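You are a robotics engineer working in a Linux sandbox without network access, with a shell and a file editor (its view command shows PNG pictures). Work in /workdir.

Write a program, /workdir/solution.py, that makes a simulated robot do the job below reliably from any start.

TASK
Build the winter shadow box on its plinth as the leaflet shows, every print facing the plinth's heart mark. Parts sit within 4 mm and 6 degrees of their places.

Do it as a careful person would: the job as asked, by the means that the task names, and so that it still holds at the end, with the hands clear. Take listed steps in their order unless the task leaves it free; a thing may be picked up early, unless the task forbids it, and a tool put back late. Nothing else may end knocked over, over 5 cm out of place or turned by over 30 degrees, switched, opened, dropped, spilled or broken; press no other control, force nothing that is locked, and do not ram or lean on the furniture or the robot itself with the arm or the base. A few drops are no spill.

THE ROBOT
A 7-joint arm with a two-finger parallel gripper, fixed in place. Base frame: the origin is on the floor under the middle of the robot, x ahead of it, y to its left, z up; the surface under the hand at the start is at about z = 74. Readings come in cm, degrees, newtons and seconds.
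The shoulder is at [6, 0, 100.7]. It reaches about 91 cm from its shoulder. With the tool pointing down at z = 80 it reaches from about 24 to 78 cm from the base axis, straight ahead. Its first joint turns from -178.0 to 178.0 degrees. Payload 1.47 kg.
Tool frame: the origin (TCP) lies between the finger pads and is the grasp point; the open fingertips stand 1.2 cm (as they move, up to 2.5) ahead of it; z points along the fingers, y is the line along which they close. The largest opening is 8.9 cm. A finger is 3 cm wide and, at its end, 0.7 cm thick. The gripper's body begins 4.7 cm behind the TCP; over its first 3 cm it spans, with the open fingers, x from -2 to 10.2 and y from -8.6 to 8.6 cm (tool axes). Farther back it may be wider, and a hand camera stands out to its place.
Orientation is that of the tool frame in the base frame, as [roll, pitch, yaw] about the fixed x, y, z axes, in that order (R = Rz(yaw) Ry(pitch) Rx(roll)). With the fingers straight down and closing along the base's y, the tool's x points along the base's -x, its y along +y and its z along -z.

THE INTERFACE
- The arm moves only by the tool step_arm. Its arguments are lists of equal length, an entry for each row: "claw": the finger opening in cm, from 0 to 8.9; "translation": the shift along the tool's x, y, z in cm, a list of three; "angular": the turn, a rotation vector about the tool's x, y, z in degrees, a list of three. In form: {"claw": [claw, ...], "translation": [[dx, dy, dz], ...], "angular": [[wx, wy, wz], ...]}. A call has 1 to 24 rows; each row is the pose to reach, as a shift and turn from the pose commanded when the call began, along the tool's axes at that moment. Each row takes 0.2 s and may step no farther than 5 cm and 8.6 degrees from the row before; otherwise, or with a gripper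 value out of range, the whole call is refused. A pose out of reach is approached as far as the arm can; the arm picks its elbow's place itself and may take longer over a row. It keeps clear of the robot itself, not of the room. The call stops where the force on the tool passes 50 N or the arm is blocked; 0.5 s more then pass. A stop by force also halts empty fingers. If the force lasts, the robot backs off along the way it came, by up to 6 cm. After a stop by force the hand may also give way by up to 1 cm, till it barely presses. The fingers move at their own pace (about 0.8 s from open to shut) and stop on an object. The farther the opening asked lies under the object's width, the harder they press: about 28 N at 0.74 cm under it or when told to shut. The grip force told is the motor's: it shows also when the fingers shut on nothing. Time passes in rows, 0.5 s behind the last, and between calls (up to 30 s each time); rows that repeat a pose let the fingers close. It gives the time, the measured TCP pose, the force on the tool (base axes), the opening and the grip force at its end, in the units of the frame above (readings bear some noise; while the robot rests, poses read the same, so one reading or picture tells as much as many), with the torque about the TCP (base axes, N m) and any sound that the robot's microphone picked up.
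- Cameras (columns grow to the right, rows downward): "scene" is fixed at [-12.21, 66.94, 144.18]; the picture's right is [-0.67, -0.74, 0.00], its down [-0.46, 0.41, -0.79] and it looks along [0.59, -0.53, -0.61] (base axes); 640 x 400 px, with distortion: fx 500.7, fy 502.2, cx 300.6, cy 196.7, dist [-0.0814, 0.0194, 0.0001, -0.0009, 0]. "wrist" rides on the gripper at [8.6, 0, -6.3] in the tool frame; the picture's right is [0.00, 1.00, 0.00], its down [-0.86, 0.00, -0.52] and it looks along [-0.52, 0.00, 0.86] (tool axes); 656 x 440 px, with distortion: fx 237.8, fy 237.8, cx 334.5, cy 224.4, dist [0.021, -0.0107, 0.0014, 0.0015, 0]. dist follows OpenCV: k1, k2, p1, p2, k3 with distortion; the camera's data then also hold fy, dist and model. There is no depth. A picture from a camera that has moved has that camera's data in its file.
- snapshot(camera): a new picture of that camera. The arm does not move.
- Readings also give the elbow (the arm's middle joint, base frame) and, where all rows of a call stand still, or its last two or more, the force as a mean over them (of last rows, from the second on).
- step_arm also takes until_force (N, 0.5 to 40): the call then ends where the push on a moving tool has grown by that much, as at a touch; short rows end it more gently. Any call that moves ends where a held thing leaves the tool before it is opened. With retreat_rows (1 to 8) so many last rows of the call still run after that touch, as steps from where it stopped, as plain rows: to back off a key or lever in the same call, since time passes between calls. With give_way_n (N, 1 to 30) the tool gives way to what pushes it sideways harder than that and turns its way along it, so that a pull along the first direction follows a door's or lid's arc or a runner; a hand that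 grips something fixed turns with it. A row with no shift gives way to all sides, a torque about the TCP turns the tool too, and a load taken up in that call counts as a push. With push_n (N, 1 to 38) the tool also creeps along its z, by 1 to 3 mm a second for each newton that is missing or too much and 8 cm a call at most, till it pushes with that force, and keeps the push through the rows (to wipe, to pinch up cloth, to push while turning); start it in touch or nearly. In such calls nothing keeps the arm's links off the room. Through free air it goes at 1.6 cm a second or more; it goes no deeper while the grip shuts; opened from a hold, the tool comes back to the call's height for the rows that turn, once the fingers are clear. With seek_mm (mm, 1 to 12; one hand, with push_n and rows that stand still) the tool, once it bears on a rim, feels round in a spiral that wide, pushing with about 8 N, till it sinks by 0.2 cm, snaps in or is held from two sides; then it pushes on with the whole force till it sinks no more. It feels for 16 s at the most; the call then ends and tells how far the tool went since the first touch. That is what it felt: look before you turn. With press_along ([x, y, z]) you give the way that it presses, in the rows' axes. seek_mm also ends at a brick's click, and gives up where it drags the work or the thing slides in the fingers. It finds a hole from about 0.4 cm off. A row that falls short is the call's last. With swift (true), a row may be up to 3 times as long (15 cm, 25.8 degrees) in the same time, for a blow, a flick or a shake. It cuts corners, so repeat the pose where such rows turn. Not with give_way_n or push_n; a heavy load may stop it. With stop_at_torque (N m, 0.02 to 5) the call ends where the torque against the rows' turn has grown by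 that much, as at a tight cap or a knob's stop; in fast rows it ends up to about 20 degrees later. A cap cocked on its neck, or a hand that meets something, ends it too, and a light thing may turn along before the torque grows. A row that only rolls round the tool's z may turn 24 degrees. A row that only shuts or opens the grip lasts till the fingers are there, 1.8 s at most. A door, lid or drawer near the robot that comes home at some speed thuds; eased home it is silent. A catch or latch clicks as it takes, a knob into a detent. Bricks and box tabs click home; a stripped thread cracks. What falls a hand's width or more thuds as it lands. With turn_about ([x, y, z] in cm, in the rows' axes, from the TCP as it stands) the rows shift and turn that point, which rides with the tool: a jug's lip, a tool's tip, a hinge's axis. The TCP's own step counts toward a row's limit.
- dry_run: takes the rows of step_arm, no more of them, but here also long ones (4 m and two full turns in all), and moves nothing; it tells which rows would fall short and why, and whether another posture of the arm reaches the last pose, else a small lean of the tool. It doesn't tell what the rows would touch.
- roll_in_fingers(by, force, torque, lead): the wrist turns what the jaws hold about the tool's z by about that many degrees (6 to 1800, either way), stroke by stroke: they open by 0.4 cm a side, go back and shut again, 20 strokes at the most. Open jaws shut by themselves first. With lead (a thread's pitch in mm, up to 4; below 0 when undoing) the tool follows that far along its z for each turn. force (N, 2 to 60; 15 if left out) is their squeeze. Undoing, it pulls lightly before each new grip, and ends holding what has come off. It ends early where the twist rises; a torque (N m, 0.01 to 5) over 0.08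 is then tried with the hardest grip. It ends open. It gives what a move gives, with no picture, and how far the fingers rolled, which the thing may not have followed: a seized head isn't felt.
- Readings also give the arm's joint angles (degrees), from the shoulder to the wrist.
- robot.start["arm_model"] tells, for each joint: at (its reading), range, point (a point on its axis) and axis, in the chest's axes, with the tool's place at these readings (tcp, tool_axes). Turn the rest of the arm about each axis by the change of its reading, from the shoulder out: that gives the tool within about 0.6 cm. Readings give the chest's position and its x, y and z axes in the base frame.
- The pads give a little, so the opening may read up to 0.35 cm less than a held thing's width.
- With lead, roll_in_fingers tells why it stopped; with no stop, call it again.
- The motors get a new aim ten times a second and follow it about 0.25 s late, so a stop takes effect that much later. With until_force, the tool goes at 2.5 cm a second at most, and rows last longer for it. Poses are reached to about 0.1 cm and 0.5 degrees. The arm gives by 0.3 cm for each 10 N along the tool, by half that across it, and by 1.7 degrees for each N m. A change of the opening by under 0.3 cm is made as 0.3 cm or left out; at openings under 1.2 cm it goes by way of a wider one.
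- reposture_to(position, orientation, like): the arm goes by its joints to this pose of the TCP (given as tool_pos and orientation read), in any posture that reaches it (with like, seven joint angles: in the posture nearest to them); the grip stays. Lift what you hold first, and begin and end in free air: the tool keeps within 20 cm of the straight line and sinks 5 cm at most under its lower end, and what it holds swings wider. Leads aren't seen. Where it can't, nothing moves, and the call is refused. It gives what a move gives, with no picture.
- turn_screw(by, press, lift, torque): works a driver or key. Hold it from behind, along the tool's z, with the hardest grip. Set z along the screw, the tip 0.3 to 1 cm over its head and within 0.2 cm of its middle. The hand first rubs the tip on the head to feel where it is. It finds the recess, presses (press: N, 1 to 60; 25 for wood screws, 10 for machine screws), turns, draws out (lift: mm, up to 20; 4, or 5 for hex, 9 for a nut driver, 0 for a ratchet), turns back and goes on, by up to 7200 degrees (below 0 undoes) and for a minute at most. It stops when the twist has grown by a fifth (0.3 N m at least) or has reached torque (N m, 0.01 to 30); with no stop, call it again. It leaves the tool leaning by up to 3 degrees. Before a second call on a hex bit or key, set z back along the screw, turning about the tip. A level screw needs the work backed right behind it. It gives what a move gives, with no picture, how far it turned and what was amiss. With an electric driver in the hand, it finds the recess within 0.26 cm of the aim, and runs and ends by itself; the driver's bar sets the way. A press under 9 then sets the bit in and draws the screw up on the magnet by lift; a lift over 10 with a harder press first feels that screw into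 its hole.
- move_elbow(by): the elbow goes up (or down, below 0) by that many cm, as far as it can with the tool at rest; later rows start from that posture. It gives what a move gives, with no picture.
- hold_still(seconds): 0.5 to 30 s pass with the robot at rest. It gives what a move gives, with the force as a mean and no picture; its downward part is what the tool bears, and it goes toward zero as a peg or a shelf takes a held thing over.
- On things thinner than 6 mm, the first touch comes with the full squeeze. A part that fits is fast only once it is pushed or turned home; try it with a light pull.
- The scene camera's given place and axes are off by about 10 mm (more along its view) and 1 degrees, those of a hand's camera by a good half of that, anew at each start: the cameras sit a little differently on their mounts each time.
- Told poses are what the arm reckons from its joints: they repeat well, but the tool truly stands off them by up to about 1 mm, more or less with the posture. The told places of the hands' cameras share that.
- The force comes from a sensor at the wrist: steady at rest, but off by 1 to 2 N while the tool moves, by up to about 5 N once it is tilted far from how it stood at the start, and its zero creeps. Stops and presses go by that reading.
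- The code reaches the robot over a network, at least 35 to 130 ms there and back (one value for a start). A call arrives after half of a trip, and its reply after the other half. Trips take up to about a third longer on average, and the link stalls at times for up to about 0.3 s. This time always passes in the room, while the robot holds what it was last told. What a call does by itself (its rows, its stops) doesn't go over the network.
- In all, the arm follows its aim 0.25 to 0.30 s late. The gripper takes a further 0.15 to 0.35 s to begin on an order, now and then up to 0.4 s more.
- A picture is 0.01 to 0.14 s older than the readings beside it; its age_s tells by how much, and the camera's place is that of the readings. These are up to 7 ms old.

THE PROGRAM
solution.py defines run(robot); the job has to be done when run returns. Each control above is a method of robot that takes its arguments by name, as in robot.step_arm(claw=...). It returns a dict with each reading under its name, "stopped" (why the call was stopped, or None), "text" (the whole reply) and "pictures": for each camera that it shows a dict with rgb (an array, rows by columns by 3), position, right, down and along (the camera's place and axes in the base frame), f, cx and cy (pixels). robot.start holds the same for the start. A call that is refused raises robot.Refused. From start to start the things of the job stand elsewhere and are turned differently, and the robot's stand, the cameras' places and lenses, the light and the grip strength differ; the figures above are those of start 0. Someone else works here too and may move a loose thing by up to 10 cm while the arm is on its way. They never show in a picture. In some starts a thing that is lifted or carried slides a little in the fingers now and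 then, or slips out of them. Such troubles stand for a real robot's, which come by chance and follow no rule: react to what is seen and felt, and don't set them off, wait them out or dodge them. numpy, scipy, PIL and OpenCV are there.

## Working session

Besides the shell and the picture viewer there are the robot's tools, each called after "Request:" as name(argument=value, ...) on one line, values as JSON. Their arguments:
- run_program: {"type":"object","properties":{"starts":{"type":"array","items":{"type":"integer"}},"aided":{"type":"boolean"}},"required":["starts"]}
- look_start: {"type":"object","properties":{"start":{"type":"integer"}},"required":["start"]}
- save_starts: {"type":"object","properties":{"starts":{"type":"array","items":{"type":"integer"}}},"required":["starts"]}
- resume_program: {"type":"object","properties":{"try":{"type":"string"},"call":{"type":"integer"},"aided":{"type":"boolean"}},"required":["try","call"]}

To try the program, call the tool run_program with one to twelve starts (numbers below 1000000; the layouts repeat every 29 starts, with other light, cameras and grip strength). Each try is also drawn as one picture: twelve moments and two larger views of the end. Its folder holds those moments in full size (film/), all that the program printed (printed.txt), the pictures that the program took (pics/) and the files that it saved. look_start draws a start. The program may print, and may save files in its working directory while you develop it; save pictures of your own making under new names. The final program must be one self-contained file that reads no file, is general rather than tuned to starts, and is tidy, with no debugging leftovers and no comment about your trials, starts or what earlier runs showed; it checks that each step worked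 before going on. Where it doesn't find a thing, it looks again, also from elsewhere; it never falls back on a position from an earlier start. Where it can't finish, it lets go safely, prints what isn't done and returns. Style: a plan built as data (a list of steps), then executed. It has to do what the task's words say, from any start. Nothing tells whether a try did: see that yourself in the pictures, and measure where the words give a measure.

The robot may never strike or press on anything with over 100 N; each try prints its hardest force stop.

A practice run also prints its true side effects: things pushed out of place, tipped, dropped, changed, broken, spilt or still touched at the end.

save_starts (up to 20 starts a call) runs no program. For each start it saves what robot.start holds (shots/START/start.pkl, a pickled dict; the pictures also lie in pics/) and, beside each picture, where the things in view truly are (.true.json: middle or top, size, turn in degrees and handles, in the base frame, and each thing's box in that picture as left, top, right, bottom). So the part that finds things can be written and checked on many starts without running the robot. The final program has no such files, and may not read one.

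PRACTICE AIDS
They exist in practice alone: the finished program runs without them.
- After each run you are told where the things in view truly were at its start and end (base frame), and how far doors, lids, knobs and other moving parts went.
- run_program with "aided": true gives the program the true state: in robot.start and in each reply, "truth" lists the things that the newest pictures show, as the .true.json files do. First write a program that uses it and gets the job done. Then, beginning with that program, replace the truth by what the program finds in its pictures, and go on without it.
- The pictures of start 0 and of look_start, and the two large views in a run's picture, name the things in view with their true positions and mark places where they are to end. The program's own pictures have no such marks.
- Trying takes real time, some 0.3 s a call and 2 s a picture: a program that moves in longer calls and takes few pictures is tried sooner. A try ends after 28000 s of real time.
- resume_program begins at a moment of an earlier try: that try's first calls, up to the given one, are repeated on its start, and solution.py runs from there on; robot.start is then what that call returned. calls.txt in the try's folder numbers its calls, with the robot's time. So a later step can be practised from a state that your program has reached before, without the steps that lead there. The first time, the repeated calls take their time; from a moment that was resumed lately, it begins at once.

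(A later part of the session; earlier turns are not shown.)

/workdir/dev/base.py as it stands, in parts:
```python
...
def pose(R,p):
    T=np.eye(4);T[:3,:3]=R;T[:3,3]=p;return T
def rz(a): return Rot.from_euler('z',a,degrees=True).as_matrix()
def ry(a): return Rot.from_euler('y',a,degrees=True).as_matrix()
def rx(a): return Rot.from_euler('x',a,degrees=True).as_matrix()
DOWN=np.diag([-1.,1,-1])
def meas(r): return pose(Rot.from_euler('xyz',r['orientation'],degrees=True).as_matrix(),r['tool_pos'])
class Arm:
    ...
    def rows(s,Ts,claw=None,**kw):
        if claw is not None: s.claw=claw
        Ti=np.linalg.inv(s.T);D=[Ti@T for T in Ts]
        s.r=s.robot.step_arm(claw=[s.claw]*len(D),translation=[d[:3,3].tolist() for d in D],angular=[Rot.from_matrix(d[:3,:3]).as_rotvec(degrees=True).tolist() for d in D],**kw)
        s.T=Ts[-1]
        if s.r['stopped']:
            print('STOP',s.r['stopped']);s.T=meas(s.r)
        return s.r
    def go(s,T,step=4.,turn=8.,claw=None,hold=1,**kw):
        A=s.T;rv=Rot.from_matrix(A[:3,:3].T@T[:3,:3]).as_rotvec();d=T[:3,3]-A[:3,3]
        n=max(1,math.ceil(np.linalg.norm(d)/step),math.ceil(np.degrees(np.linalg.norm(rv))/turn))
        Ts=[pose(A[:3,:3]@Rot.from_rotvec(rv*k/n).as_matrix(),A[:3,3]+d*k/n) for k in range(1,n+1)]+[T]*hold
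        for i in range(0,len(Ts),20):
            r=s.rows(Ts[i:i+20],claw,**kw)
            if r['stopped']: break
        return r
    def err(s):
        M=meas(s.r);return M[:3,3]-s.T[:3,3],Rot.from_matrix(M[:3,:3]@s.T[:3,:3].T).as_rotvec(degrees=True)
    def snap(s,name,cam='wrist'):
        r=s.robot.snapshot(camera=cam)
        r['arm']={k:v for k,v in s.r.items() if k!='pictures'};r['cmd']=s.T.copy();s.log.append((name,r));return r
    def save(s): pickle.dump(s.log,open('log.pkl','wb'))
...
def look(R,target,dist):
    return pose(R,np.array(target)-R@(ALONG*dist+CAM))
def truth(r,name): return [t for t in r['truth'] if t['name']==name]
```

Request:
run_program(starts=[1], aided=true)

```text
start 1: the program ran to its end; ended at 76 s after 74 calls; force stops 0; side effects: none; picture: runs/005_start1/film.png
truly, at the start (base frame, cm): night sky panel middle [51.7, 46.5, 80.5], turned -90.0 degrees; snowy hills panel middle [43.2, 46.5, 78.9], turned -90.0 degrees; village panel middle [38.7, 46.5, 78.7], turned -90.0 degrees; fir tree middle [33.2, 50.5, 78.2], turned -90.0 degrees; snowman middle [33.2, 42.5, 78.0], turned -90.0 degrees; side wall middle [46.7, 7.5, 80.5], turned -90.0 degrees; side wall middle [51.7, 7.5, 80.5], turned -90.0 degrees; window frame middle [47.5, 46.5, 80.5], turned -90.0 degrees; heart topper middle [27.7, 50.5, 77.8], turned -90.0 degrees; round topper middle [27.7, 42.5, 77.8], turned -90.0 degrees; battery tea light middle [46.6, 24.3, 77.3], turned 171.0 degrees; shadow box lid middle [33.2, 7.5, 76.4], turned -90.0 degrees; slotted plinth middle [36.2, 27.0, 76.0], turned -90.0 degrees; shadow box kit board middle [39.2, 27.0, 75.3], turned -90.0 degrees; shadow box leaflet middle [69.4, 28.4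, 87.3], turned -85.0 degrees
truly, at the end (base frame, cm): night sky panel middle [51.7, 46.5, 80.5], turned -90.0 degrees; snowy hills panel middle [43.2, 46.5, 78.9], turned -90.0 degrees; village panel middle [38.7, 46.5, 78.7], turned -90.0 degrees; fir tree middle [33.2, 50.5, 78.2], turned -90.0 degrees; snowman middle [33.2, 42.5, 78.0], turned -90.0 degrees; side wall middle [46.7, 7.5, 80.5], turned -90.0 degrees; side wall middle [51.7, 7.5, 80.5], turned -90.0 degrees; window frame middle [47.5, 46.5, 80.5], turned -90.0 degrees; heart topper middle [27.7, 50.5, 77.8], turned -90.0 degrees; round topper middle [27.7, 42.5, 77.8], turned -90.0 degrees; battery tea light middle [46.6, 24.3, 77.3], turned 171.0 degrees; shadow box lid middle [33.2, 7.5, 76.4], turned -90.0 degrees; shadow box leaflet middle [69.4, 28.4, 87.3], turned -85.0 degrees; slotted plinth middle [36.2, 27.0, 76.0], turned -90.0 degrees; shadow box kit board middle [39.2, 27.0, 75.3], turned -90.0 degrees; folded teal t-shirt middle [58.2, -13.4, 77.0], turned -89.0 degrees
.4, 82.5, 37.0]
p13 [37.63, 27.24, 92.66] (array([ 1.43 , -1.386,  0.033]), array([  0.013,  -0.152, -81.317])) [131.4, -61.1, -69.8, 134.0, -65.9, 81.7, 81.3]
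p14 [39.51, 31.76, 94.6] (array([ 7.457,  0.613, -0.076]), array([  0. ,  -0. , -81.5])) [147.9, -65.2, -74.6, 115.4, -61.1, 92.2, 33.7]
p15 [34.66, 36.27, 86.57] (array([ 7.79 ,  9.27 , -0.011]), array([  0. ,  -0. , -81.3])) [174.1, -65.9, -89.1, 106.3, -66.4, 104.2, 0.6]
lid0 [16.17, 27.64, 89.25] (array([-16.484,  20.14 ,   0.022]), array([ -0.071,  -0.083, -81.4  ])) [137.2, -84.3, -62.3, 158.5, -65.4, 85.1, 19.6]
lid1 [15.56, 31.94, 88.29] (array([-12.74 ,  24.44 ,   0.022]), array([ -0.071,  -0.083, -81.5  ])) [163.3, -64.7, -72.6, 137.8, -56.3, 91.5, 24.4]
wall0 [17.43, 19.37, 93.4] (array([-23.555,  11.87 ,   0.025]), array([ -0.152,  -0.013, -81.517])) [138.2, -78.3, -50.9, 151.2, -46.7, 106.5, 18.2]
wall1 [20.1, 14.79, 94.25] (array([-25.81 ,   5.391,  -0.001]), array([ -0.067,  -0.139, -81.4  ])) [116.9, -90.4, -43.4, 158.3, -45.7, 106.0, 33.0]
tl [34.47, 19.1, 89.88] (array([-9.365, -5.2  ,  0.041]), array([ -0.154,  -0.012, -81.3  ])) [127.8, -92.8, -64.3, 140.7, -71.3, 108.3, -7.9]
r0 [56.49, 22.28, 94.41] (array([ 12.505, -24.22 ,   0.035]), array([ -0.294,  -0.178, -81.217])) [154.7, -76.8, -73.9, 89.7, -82.0, 114.6, -32.7]
r1 [55.32, 29.87, 91.85] (array([ 19.02 , -16.63 ,  -0.018]), array([ -0.213,  -0.248, -81.2  ])) [165.8, -77.0, -78.6, 83.6, -82.9, 111.7, -28.2]
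r2 [54.58, 34.47, 88.25] (array([ 26.134, -12.03 ,  -0.065]), array([  1.65 ,   1.597, -81.242])) [174.3, -70.2, -92.8, 78.5, -76.0, 102.8, -26.9]
r3 [54.55, 34.77, 87.93] (array([ 30.902, -11.73 ,  -0.023]), array([  4.589,   5.675, -81.158])) [175.4, -70.5, -93.3, 77.4, -76.1, 103.1, -27.1]
r4 [56.3, 23.26, 87.18] (array([ 20.988, -23.24 ,  -1.369]), array([  4.769,   5.671, -81.45 ])) [130.4, -95.0, -80.2, 106.9, -70.8, 77.0, -42.2]
r5 [57.75, 13.43, 90.01] (array([ 12.863, -33.07 ,  -2.517]), array([  4.696,   5.733, -81.402])) [121.4, -94.1, -76.0, 104.4, -65.3, 84.9, -51.1]
r6 [54.97, 21.42, 93.07] (array([ 18.77 , -23.454,  -1.557]), array([  4.473,   5.63 , -81.479])) [147.5, -82.4, -72.6, 89.1, -69.6, 108.4, -126.1]
r7 [55.71, 11.34, 93.73] (array([  9.51 , -32.814,  -2.763]), array([  4.984,   5.76 , -81.22 ])) [135.0, -84.0, -69.7, 93.3, -69.6, 112.1, -134.0]
r8 [56.23, 14.54, 91.77] (array([ 15.715, -31.96 ,  -2.338]), array([  -3.622,    7.38 , -124.12 ])) [143.3, -99.7, -58.2, 97.7, -88.6, 122.0, -175.0]
```

```bash
cd /workdir; cut -c1-200 runs/005_start1/printed.txt | head -16; python3 - <<'E'
import pickle,cv2,numpy as np,glob
L=pickle.load(open('runs/005_start1/log.pkl','rb'))
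D=dict(L)
print(D['p12']['arm']['text']);print(D['p13']['arm']['text'])
ims={n:r['pictures']['wrist']['rgb'][::-1,::-1,::-1] for n,r in L}
row=[cv2.resize(ims[n][90:370,130:510],None,fx=2,fy=2,interpolation=cv2.INTER_CUBIC) for n in('p2','p3','p5','p8')]
cv2.imwrite(f'v/a.png',np.vstack([np.hstack(row[:2]),np.hstack(row[2:])]))
E
```

```text
p0 [32.37, 26.95, 91.26] (array([-0.032, -0.05 ,  0.009]), array([0. , 0.1, 0. ])) [49.4, -13.8, -3.6, 140.8, -1.0, 53.0, -133.6]
p1 [36.22, 26.99, 91.72] (array([ 0.   , -0.01 , -0.029]), array([ 0.29 , -0.199,  0.123])) [47.0, 0.0, -10.0, 124.1, 9.7, 68.0, -147.8]
p2 [40.3, 26.99, 89.12] (array([ 0.012, -0.01 , -0.052]), array([ 0. , -0.1,  0.1])) [43.2, 20.1, -14.8, 104.3, 19.0, 84.8, -158.7]
p3 [28.9, 26.94, 89.71] (array([ 0.057, -0.06 , -0.073]), array([0.29 , 0.1  , 0.177])) [51.7, -23.2, 3.4, 154.7, -16.5, 40.7, -113.4]
p4 [35.11, 25.83, 92.66] (array([ 0.06 , -0.02 ,  0.033]), array([-0.07 , -0.07 ,  0.017])) [107.3, -11.1, -62.7, 127.5, -10.6, 68.1, -174.3]
p5 [36.2, 25.35, 92.57] (array([ 0.   , -0.024, -0.057]), array([ 0.1  ,  0.098, -0.017])) [146.6, -77.3, -68.3, 123.1, -66.3, 110.3, -175.5]
p6 [36.43, 25.44, 92.66] (array([-0.92 , -0.41 ,  0.033]), array([  0.   ,   0.225, -36.435])) [172.0, -115.3, -43.6, 121.5, -90.4, 151.3, -175.7]
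p7 [36.31, 25.4, 92.63] (array([-1.516, -1.6  ,  0.003]), array([ -0.163,   0.14 , -81.435])) [172.0, -115.2, -43.6, 121.7, -90.1, 151.3, -175.3]
p8 [35.57, 30.04, 87.52] (array([ 2.376,  3.04 , -0.024]), array([ -0.15 ,   0.129, -81.384])) [172.5, -94.5, -69.0, 111.0, -83.5, 136.0, -173.6]
p9 [32.53, 22.35, 94.72] (array([-7.817, -0.503,  0.044]), array([  0.125,  -0.209, -81.4  ])) [142.4, -96.5, -55.2, 134.6, -68.9, 118.9, -133.2]
p10 [38.5, 27.37, 92.52] (array([ 2.3  , -2.104,  0.004]), array([ -0.194,  -0.224, -81.473])) [154.2, -88.3, -69.8, 102.3, -57.6, 116.3, -100.3]
p11 [36.59, 26.08, 92.68] (array([-0.655, -1.3  ,  0.008]), array([ -0.192,   0.072, -81.232])) [129.4, -91.2, -68.3, 131.7, -64.4, 90.5, -34.0]
p12 [36.99, 28.33, 92.58] (array([ 1.94 ,  0.18 , -0.047]), array([  0.109,   0.008, -81.4  ])) [132.0, -71.1, -69.4, 134.6, -68.4, 82.5, 37.0]
p13 [37.63, 27.24, 92.66] (array([ 1.43 , -1.386,  0.033]), array([  0.013,  -0.152, -81.317])) [131.4, -61.1, -69.8, 134.0, -65.9, 81.7, 81.3]
p14 [39.51, 31.76, 94.6] (array([ 7.457,  0.613, -0.076]), array([  0. ,  -0. , -81.5])) [147.9, -65.2, -74.6, 115.4, -61.1, 92.2, 33.7]
p15 [34.66, 36.27, 86.57] (array([ 7.79 ,  9.27 , -0.011]), array([  0. ,  -0. , -81.3])) [174.1, -65.9, -89.1, 106.3, -66.4, 104.2, 0.6]
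time: 33.7
tool_pos: [36.99, 28.33, 92.58]
orientation: [-180.0, -10.1, 53.6]
contact_force: [-0.1, 0.6, 0.4]
mean force: [-0.1, 0.46, 0.47]
wrist_torque: [-0.09, -0.02, -0.01]
gripper_width: 8.88
finger_force: 0.1
joint angles: [132.0, -71.1, -69.4, 134.6, -68.4, 82.5, 37.0]
elbow: [27.79, -16.9, 111.89]
joints allow a turn about the tool's z of: [180.0, -210.0]
chest position: [0.01, -0.0, 100.72]
chest axes: [[1.0, 0.0, 0.0], [0.0, 1.0, 0.0], [0.0, 0.0, 1.0]]
time: 36.0
tool_pos: [37.63, 27.24, 92.66]
orientation: [179.9, -10.1, 8.7]
contact_force: [-0.5, 0.6, 0.2]
mean force: [-0.28, 0.56, 0.2]
wrist_torque: [-0.09, -0.07, -0.02]
gripper_width: 8.88
finger_force: 0.1
joint angles: [131.4, -61.1, -69.8, 134.0, -65.9, 81.7, 81.3]
elbow: [26.09, -15.29, 116.5]
joints allow a turn about the tool's z of: [120.0, -260.0]
chest position: [0.01, -0.0, 100.72]
chest axes: [[1.0, 0.0, 0.0], [0.0, 1.0, 0.0], [0.0, 0.0, 1.0]]
```

View /workdir/v/a.png

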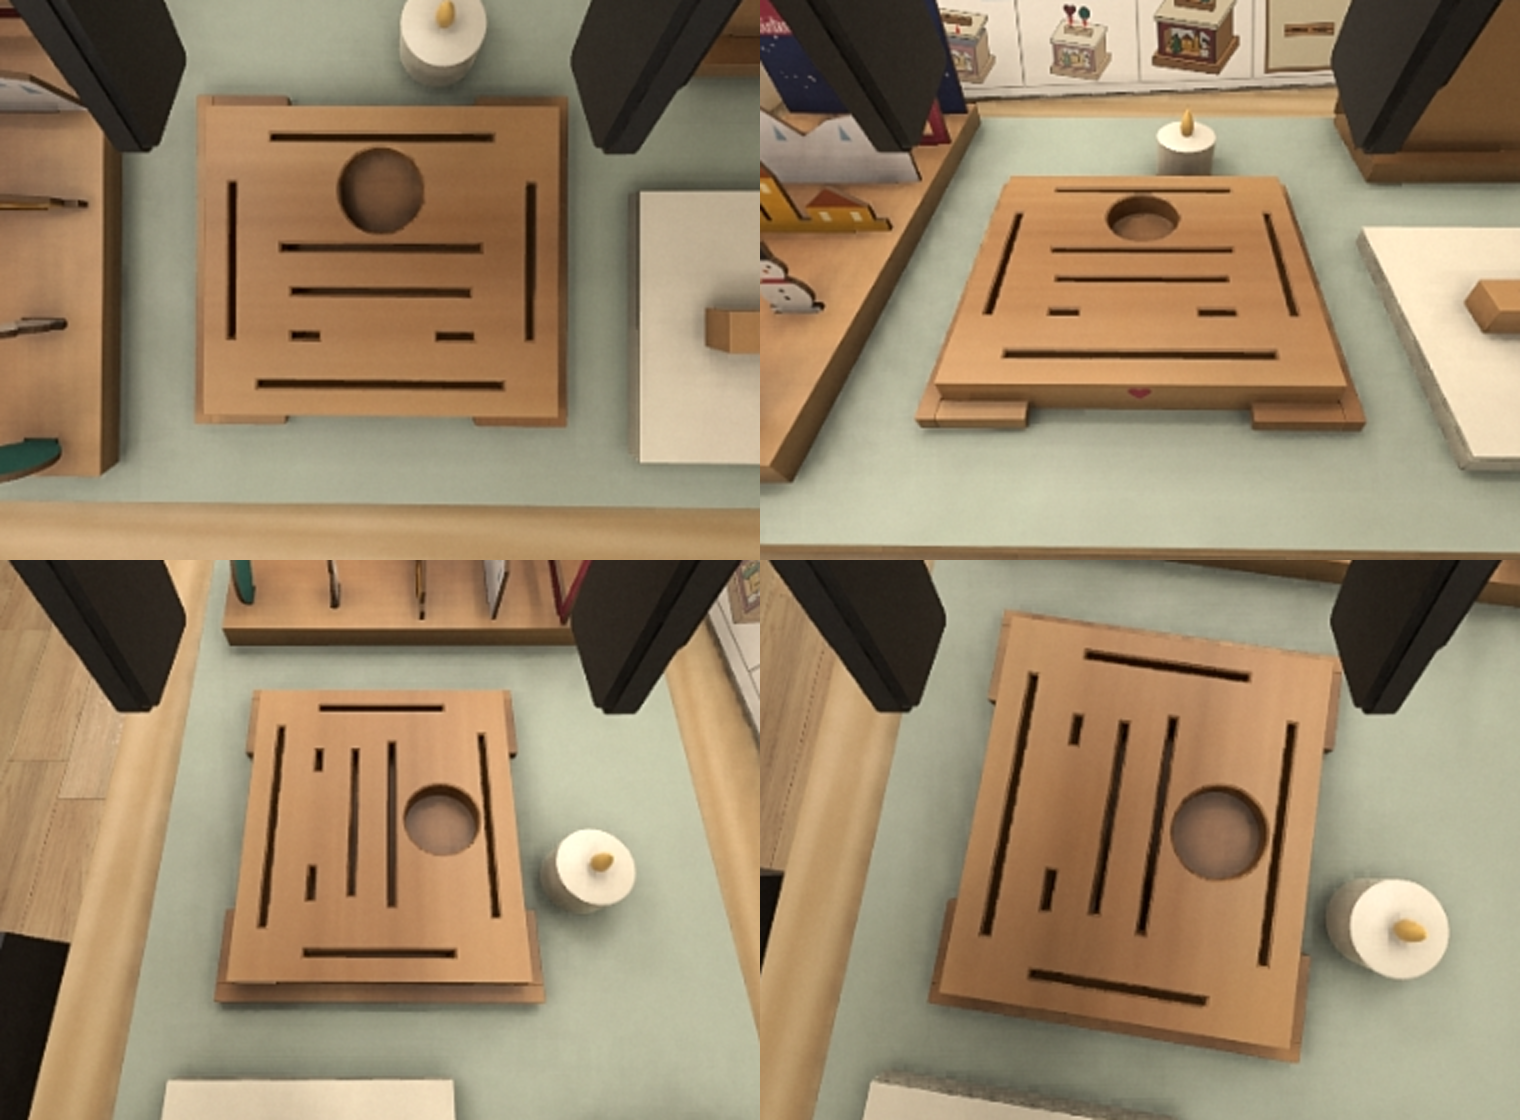

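```bash
cd /workdir; python3 - <<'E'
s=open('dev/base.py').read()
s=s.replace("""            print('STOP',s.r['stopped']);s.T=meas(s.r)
""","""            print('STOP',s.r['stopped']);s.T=meas(s.r)
        elif np.linalg.norm(s.err()[0])>.5 or np.linalg.norm(s.err()[1])>1.5:
            print('SHORT',s.err(),s.r['text'][-200:]);s.T=meas(s.r)
""")
open('dev/base.py','w').write(s)
E
cat > dev/e2.py <<'E'
def run(robot):
    a=Arm(robot)
    a.go(pose(DOWN,[40,25,104]));r=a.snap('top')
    g=lambda n:np.array(truth(r,n)[0]['centre'])
    P=g('slotted plinth')+[0,0,1]; lid=g('shadow box lid');tl=g('battery tea light')
    def view(name,t,yaw,pitch,d,roll=0):
        T=look(rz(yaw)@rx(roll)@ry(pitch)@DOWN,t,d)
        if T[2,3]<a.T[2,3]: a.go(pose(T[:3,:3],[T[0,3],T[1,3],a.T[2,3]]),hold=0)
        q=a.go(T,hold=2);print(name,q['tool_pos'],a.err(),q['joint angles']);a.snap(name)
    view('p0',P,0,0,24);view('p1',P,0,15,24);view('p2',P,0,31,22)
    view('r0',P+[14,19.5,4],0,-10,24);view('r1',P+[5,19.5,3],0,-15,22);view('r2',P+[-4,19.5,2],0,-15,19);view('r3',P+[-8,19.5,2],0,-20,19)
    view('r4',P+[-4,19.5,2],0,25,19);view('r5',P+[6,19.5,2],0,25,23)
    view('r6',P+[0,19.5,2],-90,10,25);view('r7',P+[10,19.5,2],-90,10,27)
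    view('p3',P,-45,10,25);view('p4',P,-90,10,25);view('p5',P,-90,25,20);view('p6',P,-135,10,25);view('p7',P,-180,10,25);view('p8',P,-180,25,20)
    view('r8',P+[0,19.5,2],-180,0,25);view('r9',P+[10,19.5,2],-180,0,27)
    view('wall2',P+[13,-19.5,3],-180,0,25)
    view('lid2',lid,-180,0,22)
    view('p9',P,-225,0,28);view('p10',P,-270,25,25);view('p11',P,-270,0,22);view('p12',P,-180,0,22);view('p13',P,-90,0,22)
    view('lid0',lid,-90,10,22);view('lid1',lid,-45,-10,22)
    view('wall0',P+[11,-19.5,3],-15,-10,24);view('wall1',P+[13,-19.5,3],-90,0,24)
    view('tl',tl,0,0,22)
    a.go(pose(rz(-90)@DOWN,[36,20,105]))
    for w in (8.9,4,2,1.2,0):
        q=a.go(a.T,claw=w,hold=3);print(q['gripper_width'],q['finger_force']);a.snap(f'g{w}');a.snap(f's{w}','scene')
    a.save()
E
cat dev/base.py dev/e2.py > solution.py
```

```text
(no output)
```

Request:
run_program(starts=[1], aided=true)

```text
start 1: the program ran to its end; ended at 100 s after 95 calls; force stops 0; side effects: none; picture: runs/006_start1/film.png
truly, at the start (base frame, cm): night sky panel middle [51.7, 46.5, 80.5], turned -90.0 degrees; snowy hills panel middle [43.2, 46.5, 78.9], turned -90.0 degrees; village panel middle [38.7, 46.5, 78.7], turned -90.0 degrees; fir tree middle [33.2, 50.5, 78.2], turned -90.0 degrees; snowman middle [33.2, 42.5, 78.0], turned -90.0 degrees; side wall middle [46.7, 7.5, 80.5], turned -90.0 degrees; side wall middle [51.7, 7.5, 80.5], turned -90.0 degrees; window frame middle [47.5, 46.5, 80.5], turned -90.0 degrees; heart topper middle [27.7, 50.5, 77.8], turned -90.0 degrees; round topper middle [27.7, 42.5, 77.8], turned -90.0 degrees; battery tea light middle [46.6, 24.3, 77.3], turned 171.0 degrees; shadow box lid middle [33.2, 7.5, 76.4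], turned -90.0 degrees; slotted plinth middle [36.2, 27.0, 76.0], turned -90.0 degrees; shadow box kit board middle [39.2, 27.0, 75.3], turned -90.0 degrees; shadow box leaflet middle [69.4, 28.4, 87.3], turned -85.0 degrees
truly, at the end (base frame, cm): night sky panel middle [51.7, 46.5, 80.5], turned -90.0 degrees; village panel middle [38.7, 46.5, 78.7], turned -90.0 degrees; fir tree middle [33.2, 50.5, 78.2], turned -90.0 degrees; snowman middle [33.2, 42.5, 78.0], turned -90.0 degrees; side wall middle [46.7, 7.5, 80.5], turned -90.0 degrees; side wall middle [51.7, 7.5, 80.5], turned -90.0 degrees; heart topper middle [27.7, 50.5, 77.8], turned -90.0 degrees; round topper middle [27.7, 42.5, 77.8], turned -90.0 degrees; battery tea light middle [46.6, 24.3, 77.3], turned 171.0 degrees; shadow box lid middle [33.2, 7.5, 76.4], turned -90.0 degrees; slotted plinth middle [36.2, 27.0, 76.0], turned -90.0 degrees; shadow box kit board middle [39.2, 27.0, 75.3], turned -90.0 degrees; shadow box leaflet middle [69.4, 28.4, 87.3], turned -85.0 degrees
027]), array([ 0.1,  0. , -0. ])) [58.6, -12.3, -17.9, 138.6, 5.4, 46.6, -52.7]
p5 [36.18, 23.9, 87.5] (array([-0.02 , -0.094, -0.044]), array([-0.1,  0. , -0. ])) [65.3, -17.9, -35.0, 154.2, 23.0, 29.6, -78.6]
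p6 [37.41, 28.15, 92.62] (array([ 0.06 ,  0.   , -0.007]), array([-0.209, -0.209,  0.048])) [47.5, -13.0, -5.7, 140.7, -1.5, 42.3, -2.2]
p7 [37.82, 26.93, 92.55] (array([-0.006, -0.07 , -0.077]), array([0.098, 0.   , 0.117])) [39.6, -12.2, 3.2, 139.2, -8.4, 45.8, 48.2]
p8 [33.16, 27.03, 87.49] (array([-0.034,  0.03 , -0.054]), array([ 0.091,  0.1  , -0.158])) [34.7, -17.1, 16.4, 156.1, -32.0, 27.9, 78.0]
r8 [40.51, 46.48, 94.08] (array([-0.005, -0.02 , -0.028]), array([-0. ,  0. , -0.1])) [39.6, 22.9, 16.7, 92.3, -7.1, 65.8, 58.0]
r9 [51.58, 46.51, 95.73] (array([ 0.032,  0.01 , -0.09 ]), array([-0. , -0.1, -0.1])) [37.4, 39.2, 13.6, 64.0, -8.8, 77.7, 49.9]
wall2 [53.51, 7.45, 95.04] (array([-0.005, -0.05 , -0.067]), array([ 0.1, -0. , -0.1])) [7.1, 3.1, 1.8, 116.1, 0.0, 60.8, 9.0]
lid2 [35.95, 7.48, 88.85] (array([-0.015, -0.02 , -0.089]), array([ 0.2,  0. , -0. ])) [9.4, -26.0, 4.6, 155.5, 2.8, 50.5, 11.7]
p9 [40.34, 22.84, 94.62] (array([-0.007, -0.013, -0.056]), array([-0.212,  0.071,  0.1  ])) [8.1, -10.3, 24.5, 130.6, 4.7, 59.1, 74.8]
p10 [36.17, 29.39, 92.47] (array([-0.03 , -0.084, -0.046]), array([ 0.1,  0. , -0. ])) [15.7, 11.1, 39.2, 112.5, -21.0, 81.0, 153.0]
p11 [36.16, 24.22, 89.49] (array([-0.04 , -0.015, -0.049]), array([-0.2, -0.2,  0.1])) [8.2, -11.8, 30.1, 140.5, 7.4, 50.0, 122.9]
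p12 [39.01, 26.93, 89.46] (array([ 0.045, -0.07 , -0.079]), array([ 0. ,  0.1, -0.2])) [14.1, -3.1, 24.9, 132.8, 1.8, 50.1, 38.0]
p13 [36.19, 29.77, 89.46] (array([-0.01 ,  0.005, -0.079]), array([-0.1, -0.1, -0.2])) [19.9, -3.6, 24.6, 133.3, 1.7, 49.9, -46.5]
lid0 [33.16, 8.03, 89.2] (array([-0.04 , -0.016, -0.028]), array([0.1, 0. , 0.1])) [12.0, -34.2, -2.1, 161.3, 11.2, 51.7, -86.7]
lid1 [29.67, 10.92, 88.23] (array([-0.065, -0.045, -0.038]), array([-0.,  0., -0.])) [23.2, -40.5, 9.4, 166.6, -4.7, 51.1, -101.7]
wall0 [41.22, 9.07, 93.3] (array([ 0.024, -0.039, -0.075]), array([-0.216, -0.045, -0.135])) [24.3, -24.7, -6.9, 148.9, -11.5, 47.8, -140.0]
wall1 [49.22, 11.28, 94.15] (array([ 0.02 , -0.018, -0.101]), array([ 0. ,  0.1, -0.1])) [16.9, -2.7, -2.3, 124.3, -0.2, 58.4, -75.2]
tl [43.82, 24.27, 89.76] (array([-0.015, -0.03 , -0.079]), array([-0.2, -0.1, -0.2])) [27.1, 1.1, 5.7, 127.8, -0.5, 51.1, -146.7]
8.88 0.0
4.0 0.1
2.0 0.0
1.2 0.1
0.0 22.2
```

```bash
cd /workdir; cat > dev/show.py <<'E'
import pickle,cv2,numpy as np,sys
# show.py run out cols scale crop names...
run,out,cols,sc,crop=sys.argv[1:6];cols=int(cols);sc=float(sc)
D=dict(pickle.load(open(run+'/log.pkl','rb')))
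ims=[]
for n in sys.argv[6:]:
    P=D[n]['pictures'];c=list(P)[0];im=P[c]['rgb'][:,:,::-1]
    if c=='wrist': im=im[::-1,::-1]
    if crop!='-':
        x0,y0,x1,y1=map(int,crop.split(','));im=im[y0:y1,x0:x1]
    im=cv2.resize(im,None,fx=sc,fy=sc,interpolation=cv2.INTER_CUBIC if sc>=1 else cv2.INTER_AREA)
    cv2.putText(im,n,(5,15),0,.5,(0,255,255),1);ims.append(im)
h=max(i.shape[0] for i in ims);w=max(i.shape[1] for i in ims);rows=-(-len(ims)//cols)
M=np.zeros((rows*h,cols*w,3),np.uint8)
for k,i in enumerate(ims): M[k//cols*h:k//cols*h+i.shape[0],k%cols*w:k%cols*w+i.shape[1]]=i
cv2.imwrite(out,M)
E
python3 dev/show.py runs/006_start1 v/a.png 3 1.7 150,80,490,360 r0 r1 r2 r3 r6 r7 r9 wall0 wall2;python3 dev/show.py runs/006_start1 v/b.png 3 0.8 - g8.9 g2 g0 s8.9 s2 s0
```

```text
(no output)
```

View /workdir/v/a.png

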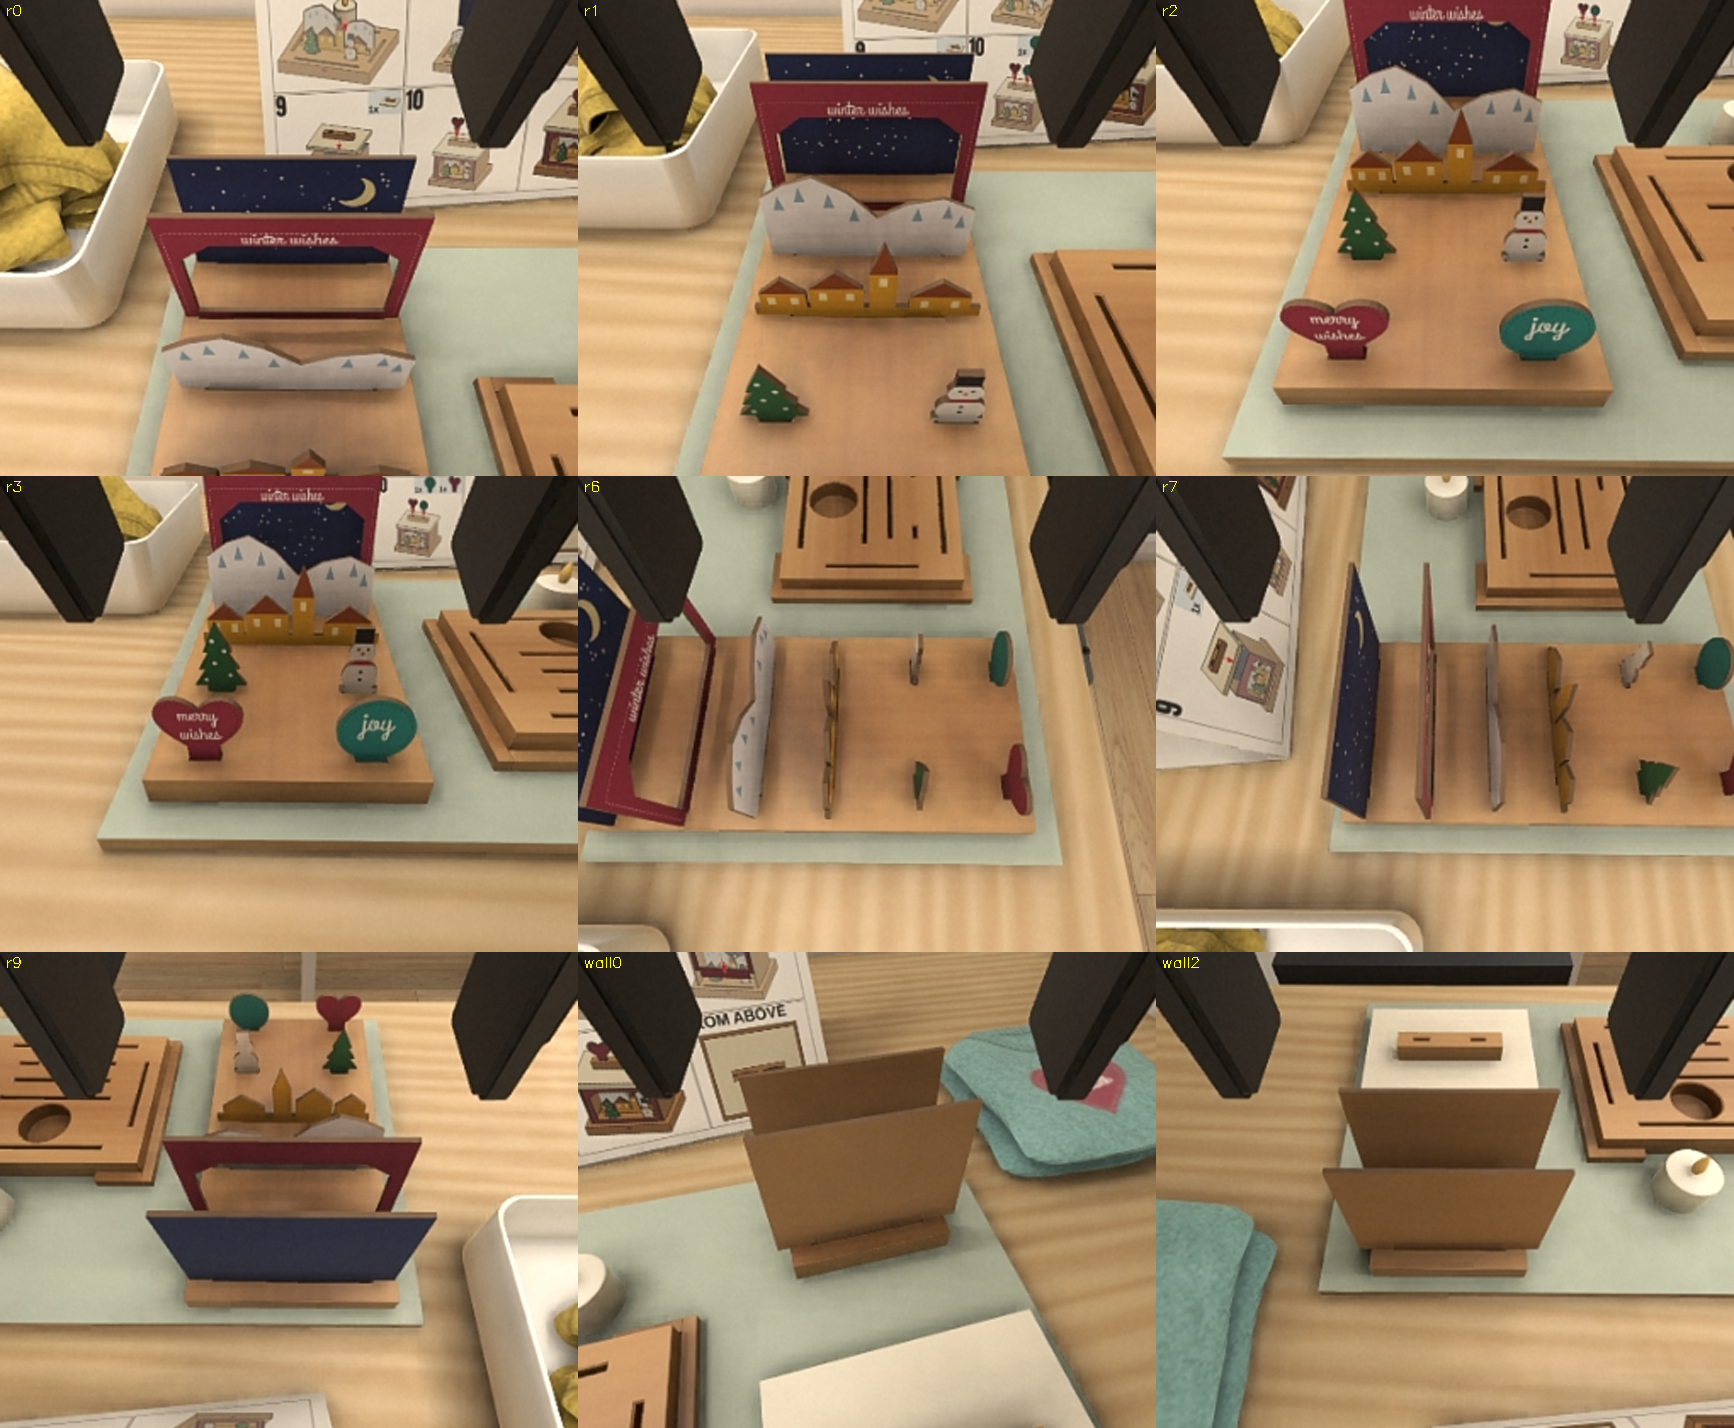

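View /workdir/v/b.png

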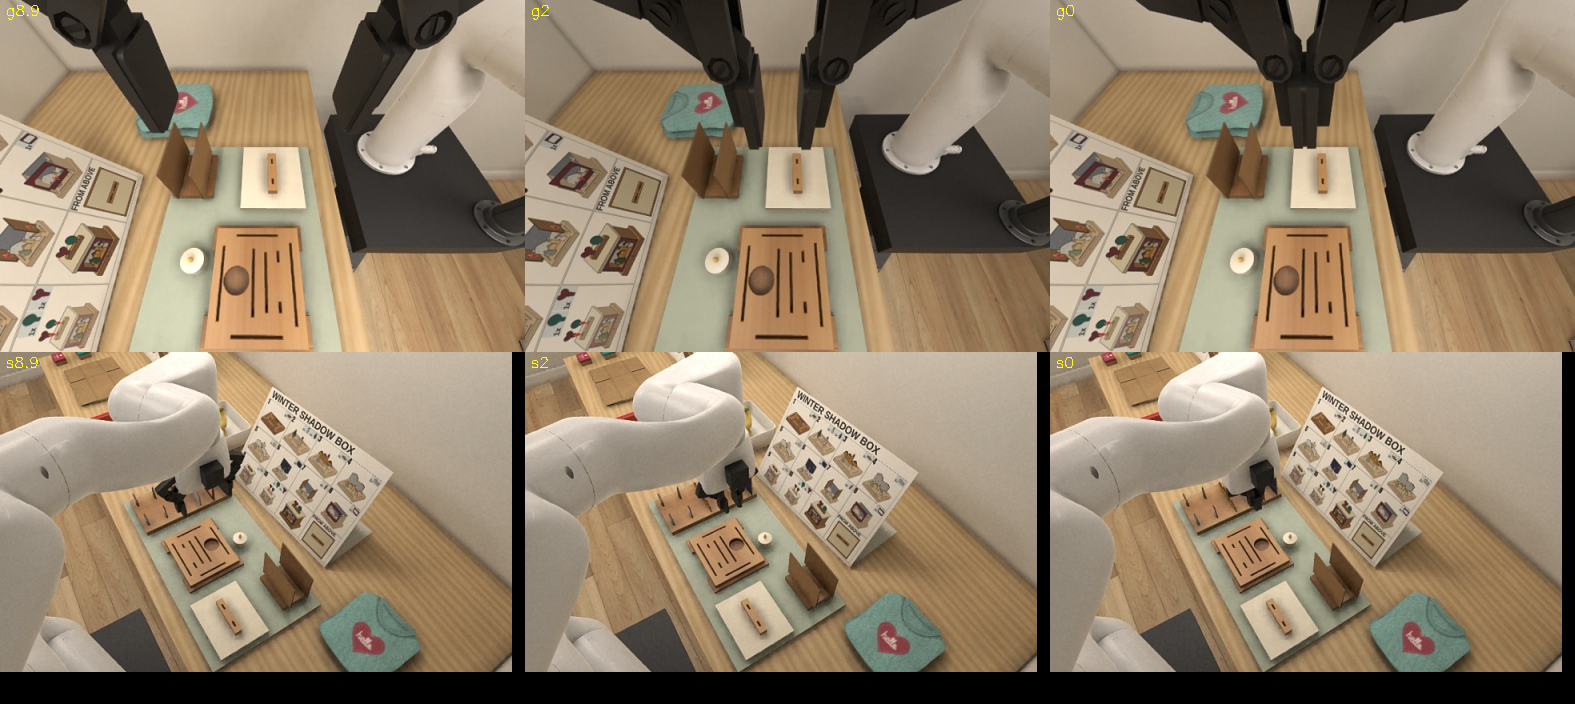

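```bash
cd /workdir; cat > dev/ba.py <<'E'
import pickle,sys,numpy as np,cv2
from scipy.spatial.transform import Rotation as Rot
from scipy.optimize import least_squares
from scipy.ndimage import map_coordinates,gaussian_filter1d
np.set_printoptions(precision=3,suppress=True,linewidth=200)
SL={'sky':(5.6,0,10.1,1),'hills':(.6,0,9.1,1),'village':(-1.4,0,8.1,1),'tree':(-3.4,3.5,1.35,1),'snow':(-3.4,-3.3,1.7,1),'frame':(-5.6,0,11.1,1),'wl':(0,6.7,7.1,0),'wr':(0,-6.7,7.1,0)}
class Cam:
    def __init__(s,p):
        s.R0=np.array([p['right'],p['down'],p['along']]).T
        s.R0=Rot.from_matrix(s.R0).as_matrix();s.p0=np.array(p['position']);s.K=np.array([p['f'],p['fy'],p['cx'],p['cy']]);s.d=np.array(p['dist']);s.rgb=p['rgb']
        s.g=p['rgb'][:,:,0].astype(np.float32)*.6+p['rgb'][:,:,1]*.4
    def proj(s,X,he=np.zeros(6),dk=np.zeros(5)):
        R=s.R0@Rot.from_rotvec(he[3:6],degrees=True).as_matrix();p=s.p0+s.R0@he[:3]
        Y=(X-p)@R;x=Y[...,0]/Y[...,2];y=Y[...,1]/Y[...,2];r=x*x+y*y;k1,k2,p1,p2,_=s.d;k1=k1+dk[4]
        q=1+k1*r+k2*r*r
        K=s.K+dk[:4]
        return np.stack([K[0]*(x*q+2*p1*x*y+p2*(r+2*x*x))+K[2],K[1]*(y*q+p1*(r+2*y*y)+2*p2*x*y)+K[3]],-1)
    def sample(s,uv): return map_coordinates(s.g,[uv[...,1],uv[...,0]],order=1,mode='nearest')
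def world(P,L):
    c,s=np.cos(np.radians(P[3])),np.sin(np.radians(P[3]))
    return np.stack([P[0]+c*L[...,0]-s*L[...,1],P[1]+s*L[...,0]+c*L[...,1],P[2]+0*L[...,0]],-1)
def template(res,SL):
    g=np.arange(-9,9,res);U,V=np.meshgrid(g,g,indexing='ij');T=np.zeros(U.shape,np.float32)
    for u,v,l,o in SL.values():
        T+=(abs(U-u)<(.2 if o else l/2))&(abs(V-v)<(l/2 if o else .2))
    return np.stack([U,V],-1),T
if __name__=='__main__':
    D=dict(pickle.load(open(sys.argv[1]+'/log.pkl','rb')))
    names=[n for n in D if n[0]=='p']
    cams=[Cam(D[n]['pictures']['wrist']) for n in names]
    for n in names[:14]:
        a=D[n]['arm'];R=Rot.from_euler('xyz',a['orientation'],degrees=True).as_matrix();c=Cam(D[n]['pictures']['wrist'])
        print(n,R.T@(c.p0-a['tool_pos']),Rot.from_matrix(R.T@c.R0).as_rotvec(degrees=True),D[n]['cmd'][:3,:3].T@(c.p0-D[n]['cmd'][:3,3]))
    P=np.array([36.2,27,77,0.]);he=np.zeros(6);dk=np.zeros(5)
    # coarse
    G,T=template(.1,SL);obs=[]
    g=np.arange(-11,11,.1);G2=np.stack(np.meshgrid(g,g,indexing='ij'),-1)
    pts=np.array([[-5,-5],[5,5],[5,-5],[-5,5.]])
    for c in cams:
        im=c.sample(c.proj(world(P,G2))).astype(np.float32)
        bh=cv2.morphologyEx(im,cv2.MORPH_BLACKHAT,np.ones((11,11)))
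        m=cv2.matchTemplate(cv2.GaussianBlur(bh,(0,0),2),cv2.GaussianBlur(T,(0,0),2),cv2.TM_CCOEFF_NORMED);i,j=np.unravel_index(m.argmax(),m.shape)
        obs.append(c.proj(world(P,pts+[(i-20)*.1,(j-20)*.1])))
    f=lambda x:np.concatenate([(c.proj(world(P,pts),x)-o).ravel() for c,o in zip(cams,obs)]+[x*2])
    he=least_squares(f,he).x;print(he)
    S=np.array([v[:3] for v in SL.values()]);O=[v[3] for v in SL.values()]
    for it in range(4):
        obs=[];W=[]
        t=np.arange(-.7,.701,.02)
        for ci,c in enumerate(cams):
            for k,((u,v,l),o) in enumerate(zip(S,O)):
                al=np.array([0,1.]) if o else np.array([1.,0]);nr=al[::-1]
                for s in np.linspace(-l/2+.45,l/2-.45,max(2,int(l/1))):
                    L=np.array([u,v])+al*(s+np.linspace(-.2,.2,5))[:,None,None]+nr*t[None,:,None]
                    pr=c.sample(c.proj(world(P,L),he,dk)).mean(0);pr=gaussian_filter1d(pr,2)
                    d=np.gradient(pr);i0=d[:40].argmin();i1=30+d[30:].argmax()
                    if min(pr[0],pr[-1])<1.5*pr.min() : continue
                    def cen(i,sg):
                        w=np.clip(sg*d-.5*sg*d[i],0,None)*(abs(np.arange(len(d))-i)<9);return (w*t).sum()/w.sum()
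                    a,b=cen(i0,-1),cen(i1,1);W.append(b-a)
                    L0=np.array([u,v])+al*s+nr*(a+b)/2
                    obs.append((ci,k,0,s,c.proj(world(P,L0),he,dk)))
                for e in(-1,1):
                    L=np.array([u,v])+al*e*(l/2+t[None,10:-10,None])+nr*np.linspace(-.08,.08,3)[:,None,None]
                    pr=gaussian_filter1d(c.sample(c.proj(world(P,L),he,dk)).mean(0),2);d=np.gradient(pr)
                    if pr[-1]<1.5*pr.min(): continue
                    w=np.clip(d-.5*d.max(),0,None);a=(w*t[10:-10]).sum()/w.sum()
                    obs.append((ci,k,e,0,c.proj(world(P,np.array([u,v])+al*e*(l/2+a)),he,dk)))
        ci=np.array([o[0] for o in obs]);k=np.array([o[1] for o in obs]);e=np.array([o[2] for o in obs]);s=np.array([o[3] for o in obs]);uv=np.array([o[4] for o in obs])
        AL=np.array([[0,1.] if o else [1.,0] for o in O])[k];NR=AL[:,::-1]
        def res(x,full=False):
            he,P,dk,S=x[:6],x[6:10],x[10:15]*free,x[15:].reshape(-1,3)
            L=S[k,:2]+AL*(s+e*S[k,2]/2)[:,None];TA=np.where((e==0)[:,None],AL,NR);out=np.zeros(len(k))
            for i,c in enumerate(cams):
                m=ci==i;p=c.proj(world(P,L[m]),he,dk);d=c.proj(world(P,L[m]+.1*TA[m]),he,dk)-p;d/=np.linalg.norm(d,axis=1)[:,None]
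                q=uv[m]-p;out[m]=q[:,0]*d[:,1]-q[:,1]*d[:,0]
            if full: return out
            return np.r_[out,100*(S[0,0]+S[5,0]),100*(S[6,1]+S[7,1]),x[10:15]*.001]
        free=1 if it==3 else 0
        x=least_squares(res,np.r_[he,P,dk,S.ravel()],loss='soft_l1',f_scale=.2).x
        he,P,dk,S=x[:6],x[6:10],x[10:15]*free,x[15:].reshape(-1,3)
        r=res(x,True);print('he',he,'P',P,'dk',dk,'rms',r.std(),len(r),'width',np.median(W))
        if it>=2: print(S.T);print([round(r[ci==i].std(),2) for i in range(len(cams))])
        if it==2: pickle.dump((he,P),open('v/he1.pkl','wb'))
E
python3 dev/ba.py runs/006_start1
```

```text
p0 [ 8.611 -0.02  -6.265] [-24.419 -24.401  87.521] [ 8.632 -0.07  -6.289]
p1 [ 8.6   -0.014 -6.282] [-24.304 -24.431  87.562] [ 8.614 -0.08  -6.224]
p2 [ 8.61  -0.005 -6.3  ] [-24.315 -24.396  87.576] [ 8.588 -0.05  -6.259]
p3 [ 8.598 -0.024 -6.285] [-24.423 -24.409  87.499] [ 8.611 -0.113 -6.242]
p4 [ 8.561  0.01  -6.266] [-24.374 -24.42   87.513] [ 8.55   0.06  -6.253]
p5 [ 8.6   -0.01  -6.272] [-24.425 -24.48   87.488] [ 8.507 -0.03  -6.257]
p6 [ 8.597  0.025 -6.283] [-24.398 -24.436  87.53 ] [ 8.638  0.021 -6.268]
p7 [ 8.646  0.022 -6.304] [-24.449 -24.35   87.488] [ 8.627  0.09  -6.229]
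p8 [ 8.595  0.021 -6.285] [-24.385 -24.383  87.484] [ 8.552  0.02  -6.236]
p9 [ 8.652  0.009 -6.245] [-24.405 -24.302  87.585] [ 8.645 -0.014 -6.204]
p10 [ 8.595  0.01  -6.285] [-24.318 -24.368  87.566] [ 8.663  0.04  -6.193]
p11 [ 8.612 -0.037 -6.31 ] [-24.439 -24.346  87.54 ] [ 8.605  0.01  -6.291]
p12 [ 8.599  0.05  -6.295] [-24.463 -24.349  87.514] [ 8.655  0.15  -6.201]
p13 [ 8.599  0.021 -6.295] [-24.436 -24.398  87.579] [ 8.615  0.03  -6.201]
[ 0.064  0.285  0.127 -0.256  0.042  0.01 ]
he [-0.199  0.295  0.269 -0.305  0.617 -0.606] P [36.126 27.025 77.018  0.363] dk [-0.  0. -0. -0.  0.] rms 0.2321230246561187 1003 width 0.3881791796463746
he [-0.204  0.3    0.269 -0.293  0.628 -0.555] P [36.126 27.025 77.018  0.316] dk [ 0. -0.  0. -0. -0.] rms 0.22445539548734794 1003 width 0.3858494742230213
he [-0.205  0.3    0.269 -0.293  0.629 -0.562] P [36.126 27.025 77.018  0.323] dk [0. 0. 0. 0. 0.] rms 0.22444087535280752 1003 width 0.38579255158979386
[[ 5.616  0.599 -1.406 -3.413 -3.411 -5.616 -0.002 -0.   ]
 [ 0.007  0.007  0.003  3.409 -3.403  0.021  6.761 -6.761]
 [10.137  9.152  8.156  1.343  1.729 11.139  7.135  7.163]]
[np.float64(0.14), np.float64(0.14), np.float64(0.29), np.float64(0.18), np.float64(0.19), np.float64(0.23), np.float64(0.12), np.float64(0.15), np.float64(0.25), np.float64(0.12), np.float64(0.19), np.float64(0.25), np.float64(0.23), np.float64(0.21)]
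he [-0.206  0.298  0.25  -0.118  0.393 -0.397] P [36.127 27.027 77.021  0.154] dk [-0.049 -0.055 -1.014 -0.779  0.004] rms 0.22196203126867853 1003 width 0.38579808473390986
[[ 5.621  0.6   -1.407 -3.417 -3.414 -5.621 -0.002  0.001]
 [ 0.006  0.006  0.001  3.41  -3.408  0.019  6.766 -6.766]
 [10.14   9.16   8.163  1.345  1.729 11.15   7.14   7.167]]
[np.float64(0.14), np.float64(0.14), np.float64(0.27), np.float64(0.18), np.float64(0.18), np.float64(0.23), np.float64(0.11), np.float64(0.16), np.float64(0.25), np.float64(0.12), np.float64(0.2), np.float64(0.24), np.float64(0.22), np.float64(0.21)]
```

```bash
cd /workdir; cat > dev/e3.py <<'E'
def run(robot):
    a=Arm(robot)
    sc=robot.start['pictures']['scene'];print(sc['position'],sc['along'],sc['right'])
    P=np.array([36.15,27.0,77.])
    R=rz(-90)@DOWN
    a.go(pose(DOWN,[36,27,103]));a.go(pose(R,[36,27,100]),claw=1.5)
    def rep(t): r=a.r;print(t,r['tool_pos'],r['orientation'],r['contact_force'],r['wrist_torque'],r['gripper_width'],r['finger_force'],r['stopped'],[k for k in r if 'sound' in k or 'heard' in k])
    def show(name,h,Rs=None):
        back=a.T.copy()
        Rs=rz(-30)@ry(35)@rz(0)@R if Rs is None else Rs
        c=np.array(sc['position'])+np.array(sc['along'])*33
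        a.go(pose(back[:3,:3],[back[0,3],back[1,3],105]))
        a.go(pose(Rs,c-Rs@[0,0,h]),hold=2);a.snap(name+'_s','scene');a.snap(name+'_w')
        a.go(pose(back[:3,:3],[36,27,105]))
    for name,src,dst,zg in (('tree',(-3,23.5),(-3.4,3.4),80.5),('village',(2.5,19.5),(-1.4,0),80.3),('sky',(15.5,19.5),(5.6,0),85.3),('frame',(11.3,19.5),(-5.6,0),85.3)):
        s=P+[*src,0];d=P+[*dst,0]
        a.go(pose(R,[s[0],s[1],100]),claw=1.5);a.go(pose(R,[s[0],s[1],zg+5]));a.snap(name+'_pre')
        a.go(pose(R,[s[0],s[1],zg]),step=1,until_force=8);rep('down')
        a.go(a.T,claw=0);rep('shut');a.snap(name+'_grip')
        a.go(pose(R,[s[0],s[1],zg+.8]),step=.2);rep('lift')
        a.go(pose(R,[s[0],s[1],zg+2.5]),step=.5);rep('lift2');a.snap(name+'_lift')
        a.go(pose(R,[s[0],s[1],100]))
        show(name,(zg-75.3)*.8,rz(50)@ry(40)@R)
        a.go(pose(R,[d[0],d[1],100]));a.go(pose(R,[d[0],d[1],zg+2.2]),hold=2);rep('hover');a.snap(name+'_hover')
        a.go(pose(R,[d[0],d[1],zg+0]),step=.15,until_force=5);rep('insert');print(a.r['text']);q=a.snap(name+'_in')
        if a.r['tool_pos'][2]>zg+.8:
            a.rows([a.T]*3,push_n=8,seek_mm=3);rep('seek');print(a.r['text']);a.T=meas(a.r)
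        a.go(a.T,claw=1.2);rep('open')
        a.go(pose(R,[d[0],d[1],zg+5]),step=1);q=a.snap(name+'_done')
        print([t for t in q['truth'] if name in t['name']])
        a.go(pose(R,[d[0],d[1],100]))
    lid=[33.2,7.5]
    a.go(pose(R,[*lid,100]),claw=4);a.go(pose(R,[*lid,79.2]),step=2,until_force=8);rep('lid');a.go(a.T,claw=0);rep('shut');a.snap('lid_grip')
    a.go(pose(R,[*lid,100]));rep('up')
    show('lid',3,rz(50)@ry(75)@R)
    a.save()
E
cat dev/base.py dev/e3.py > solution.py
```

```text
(no output)
```

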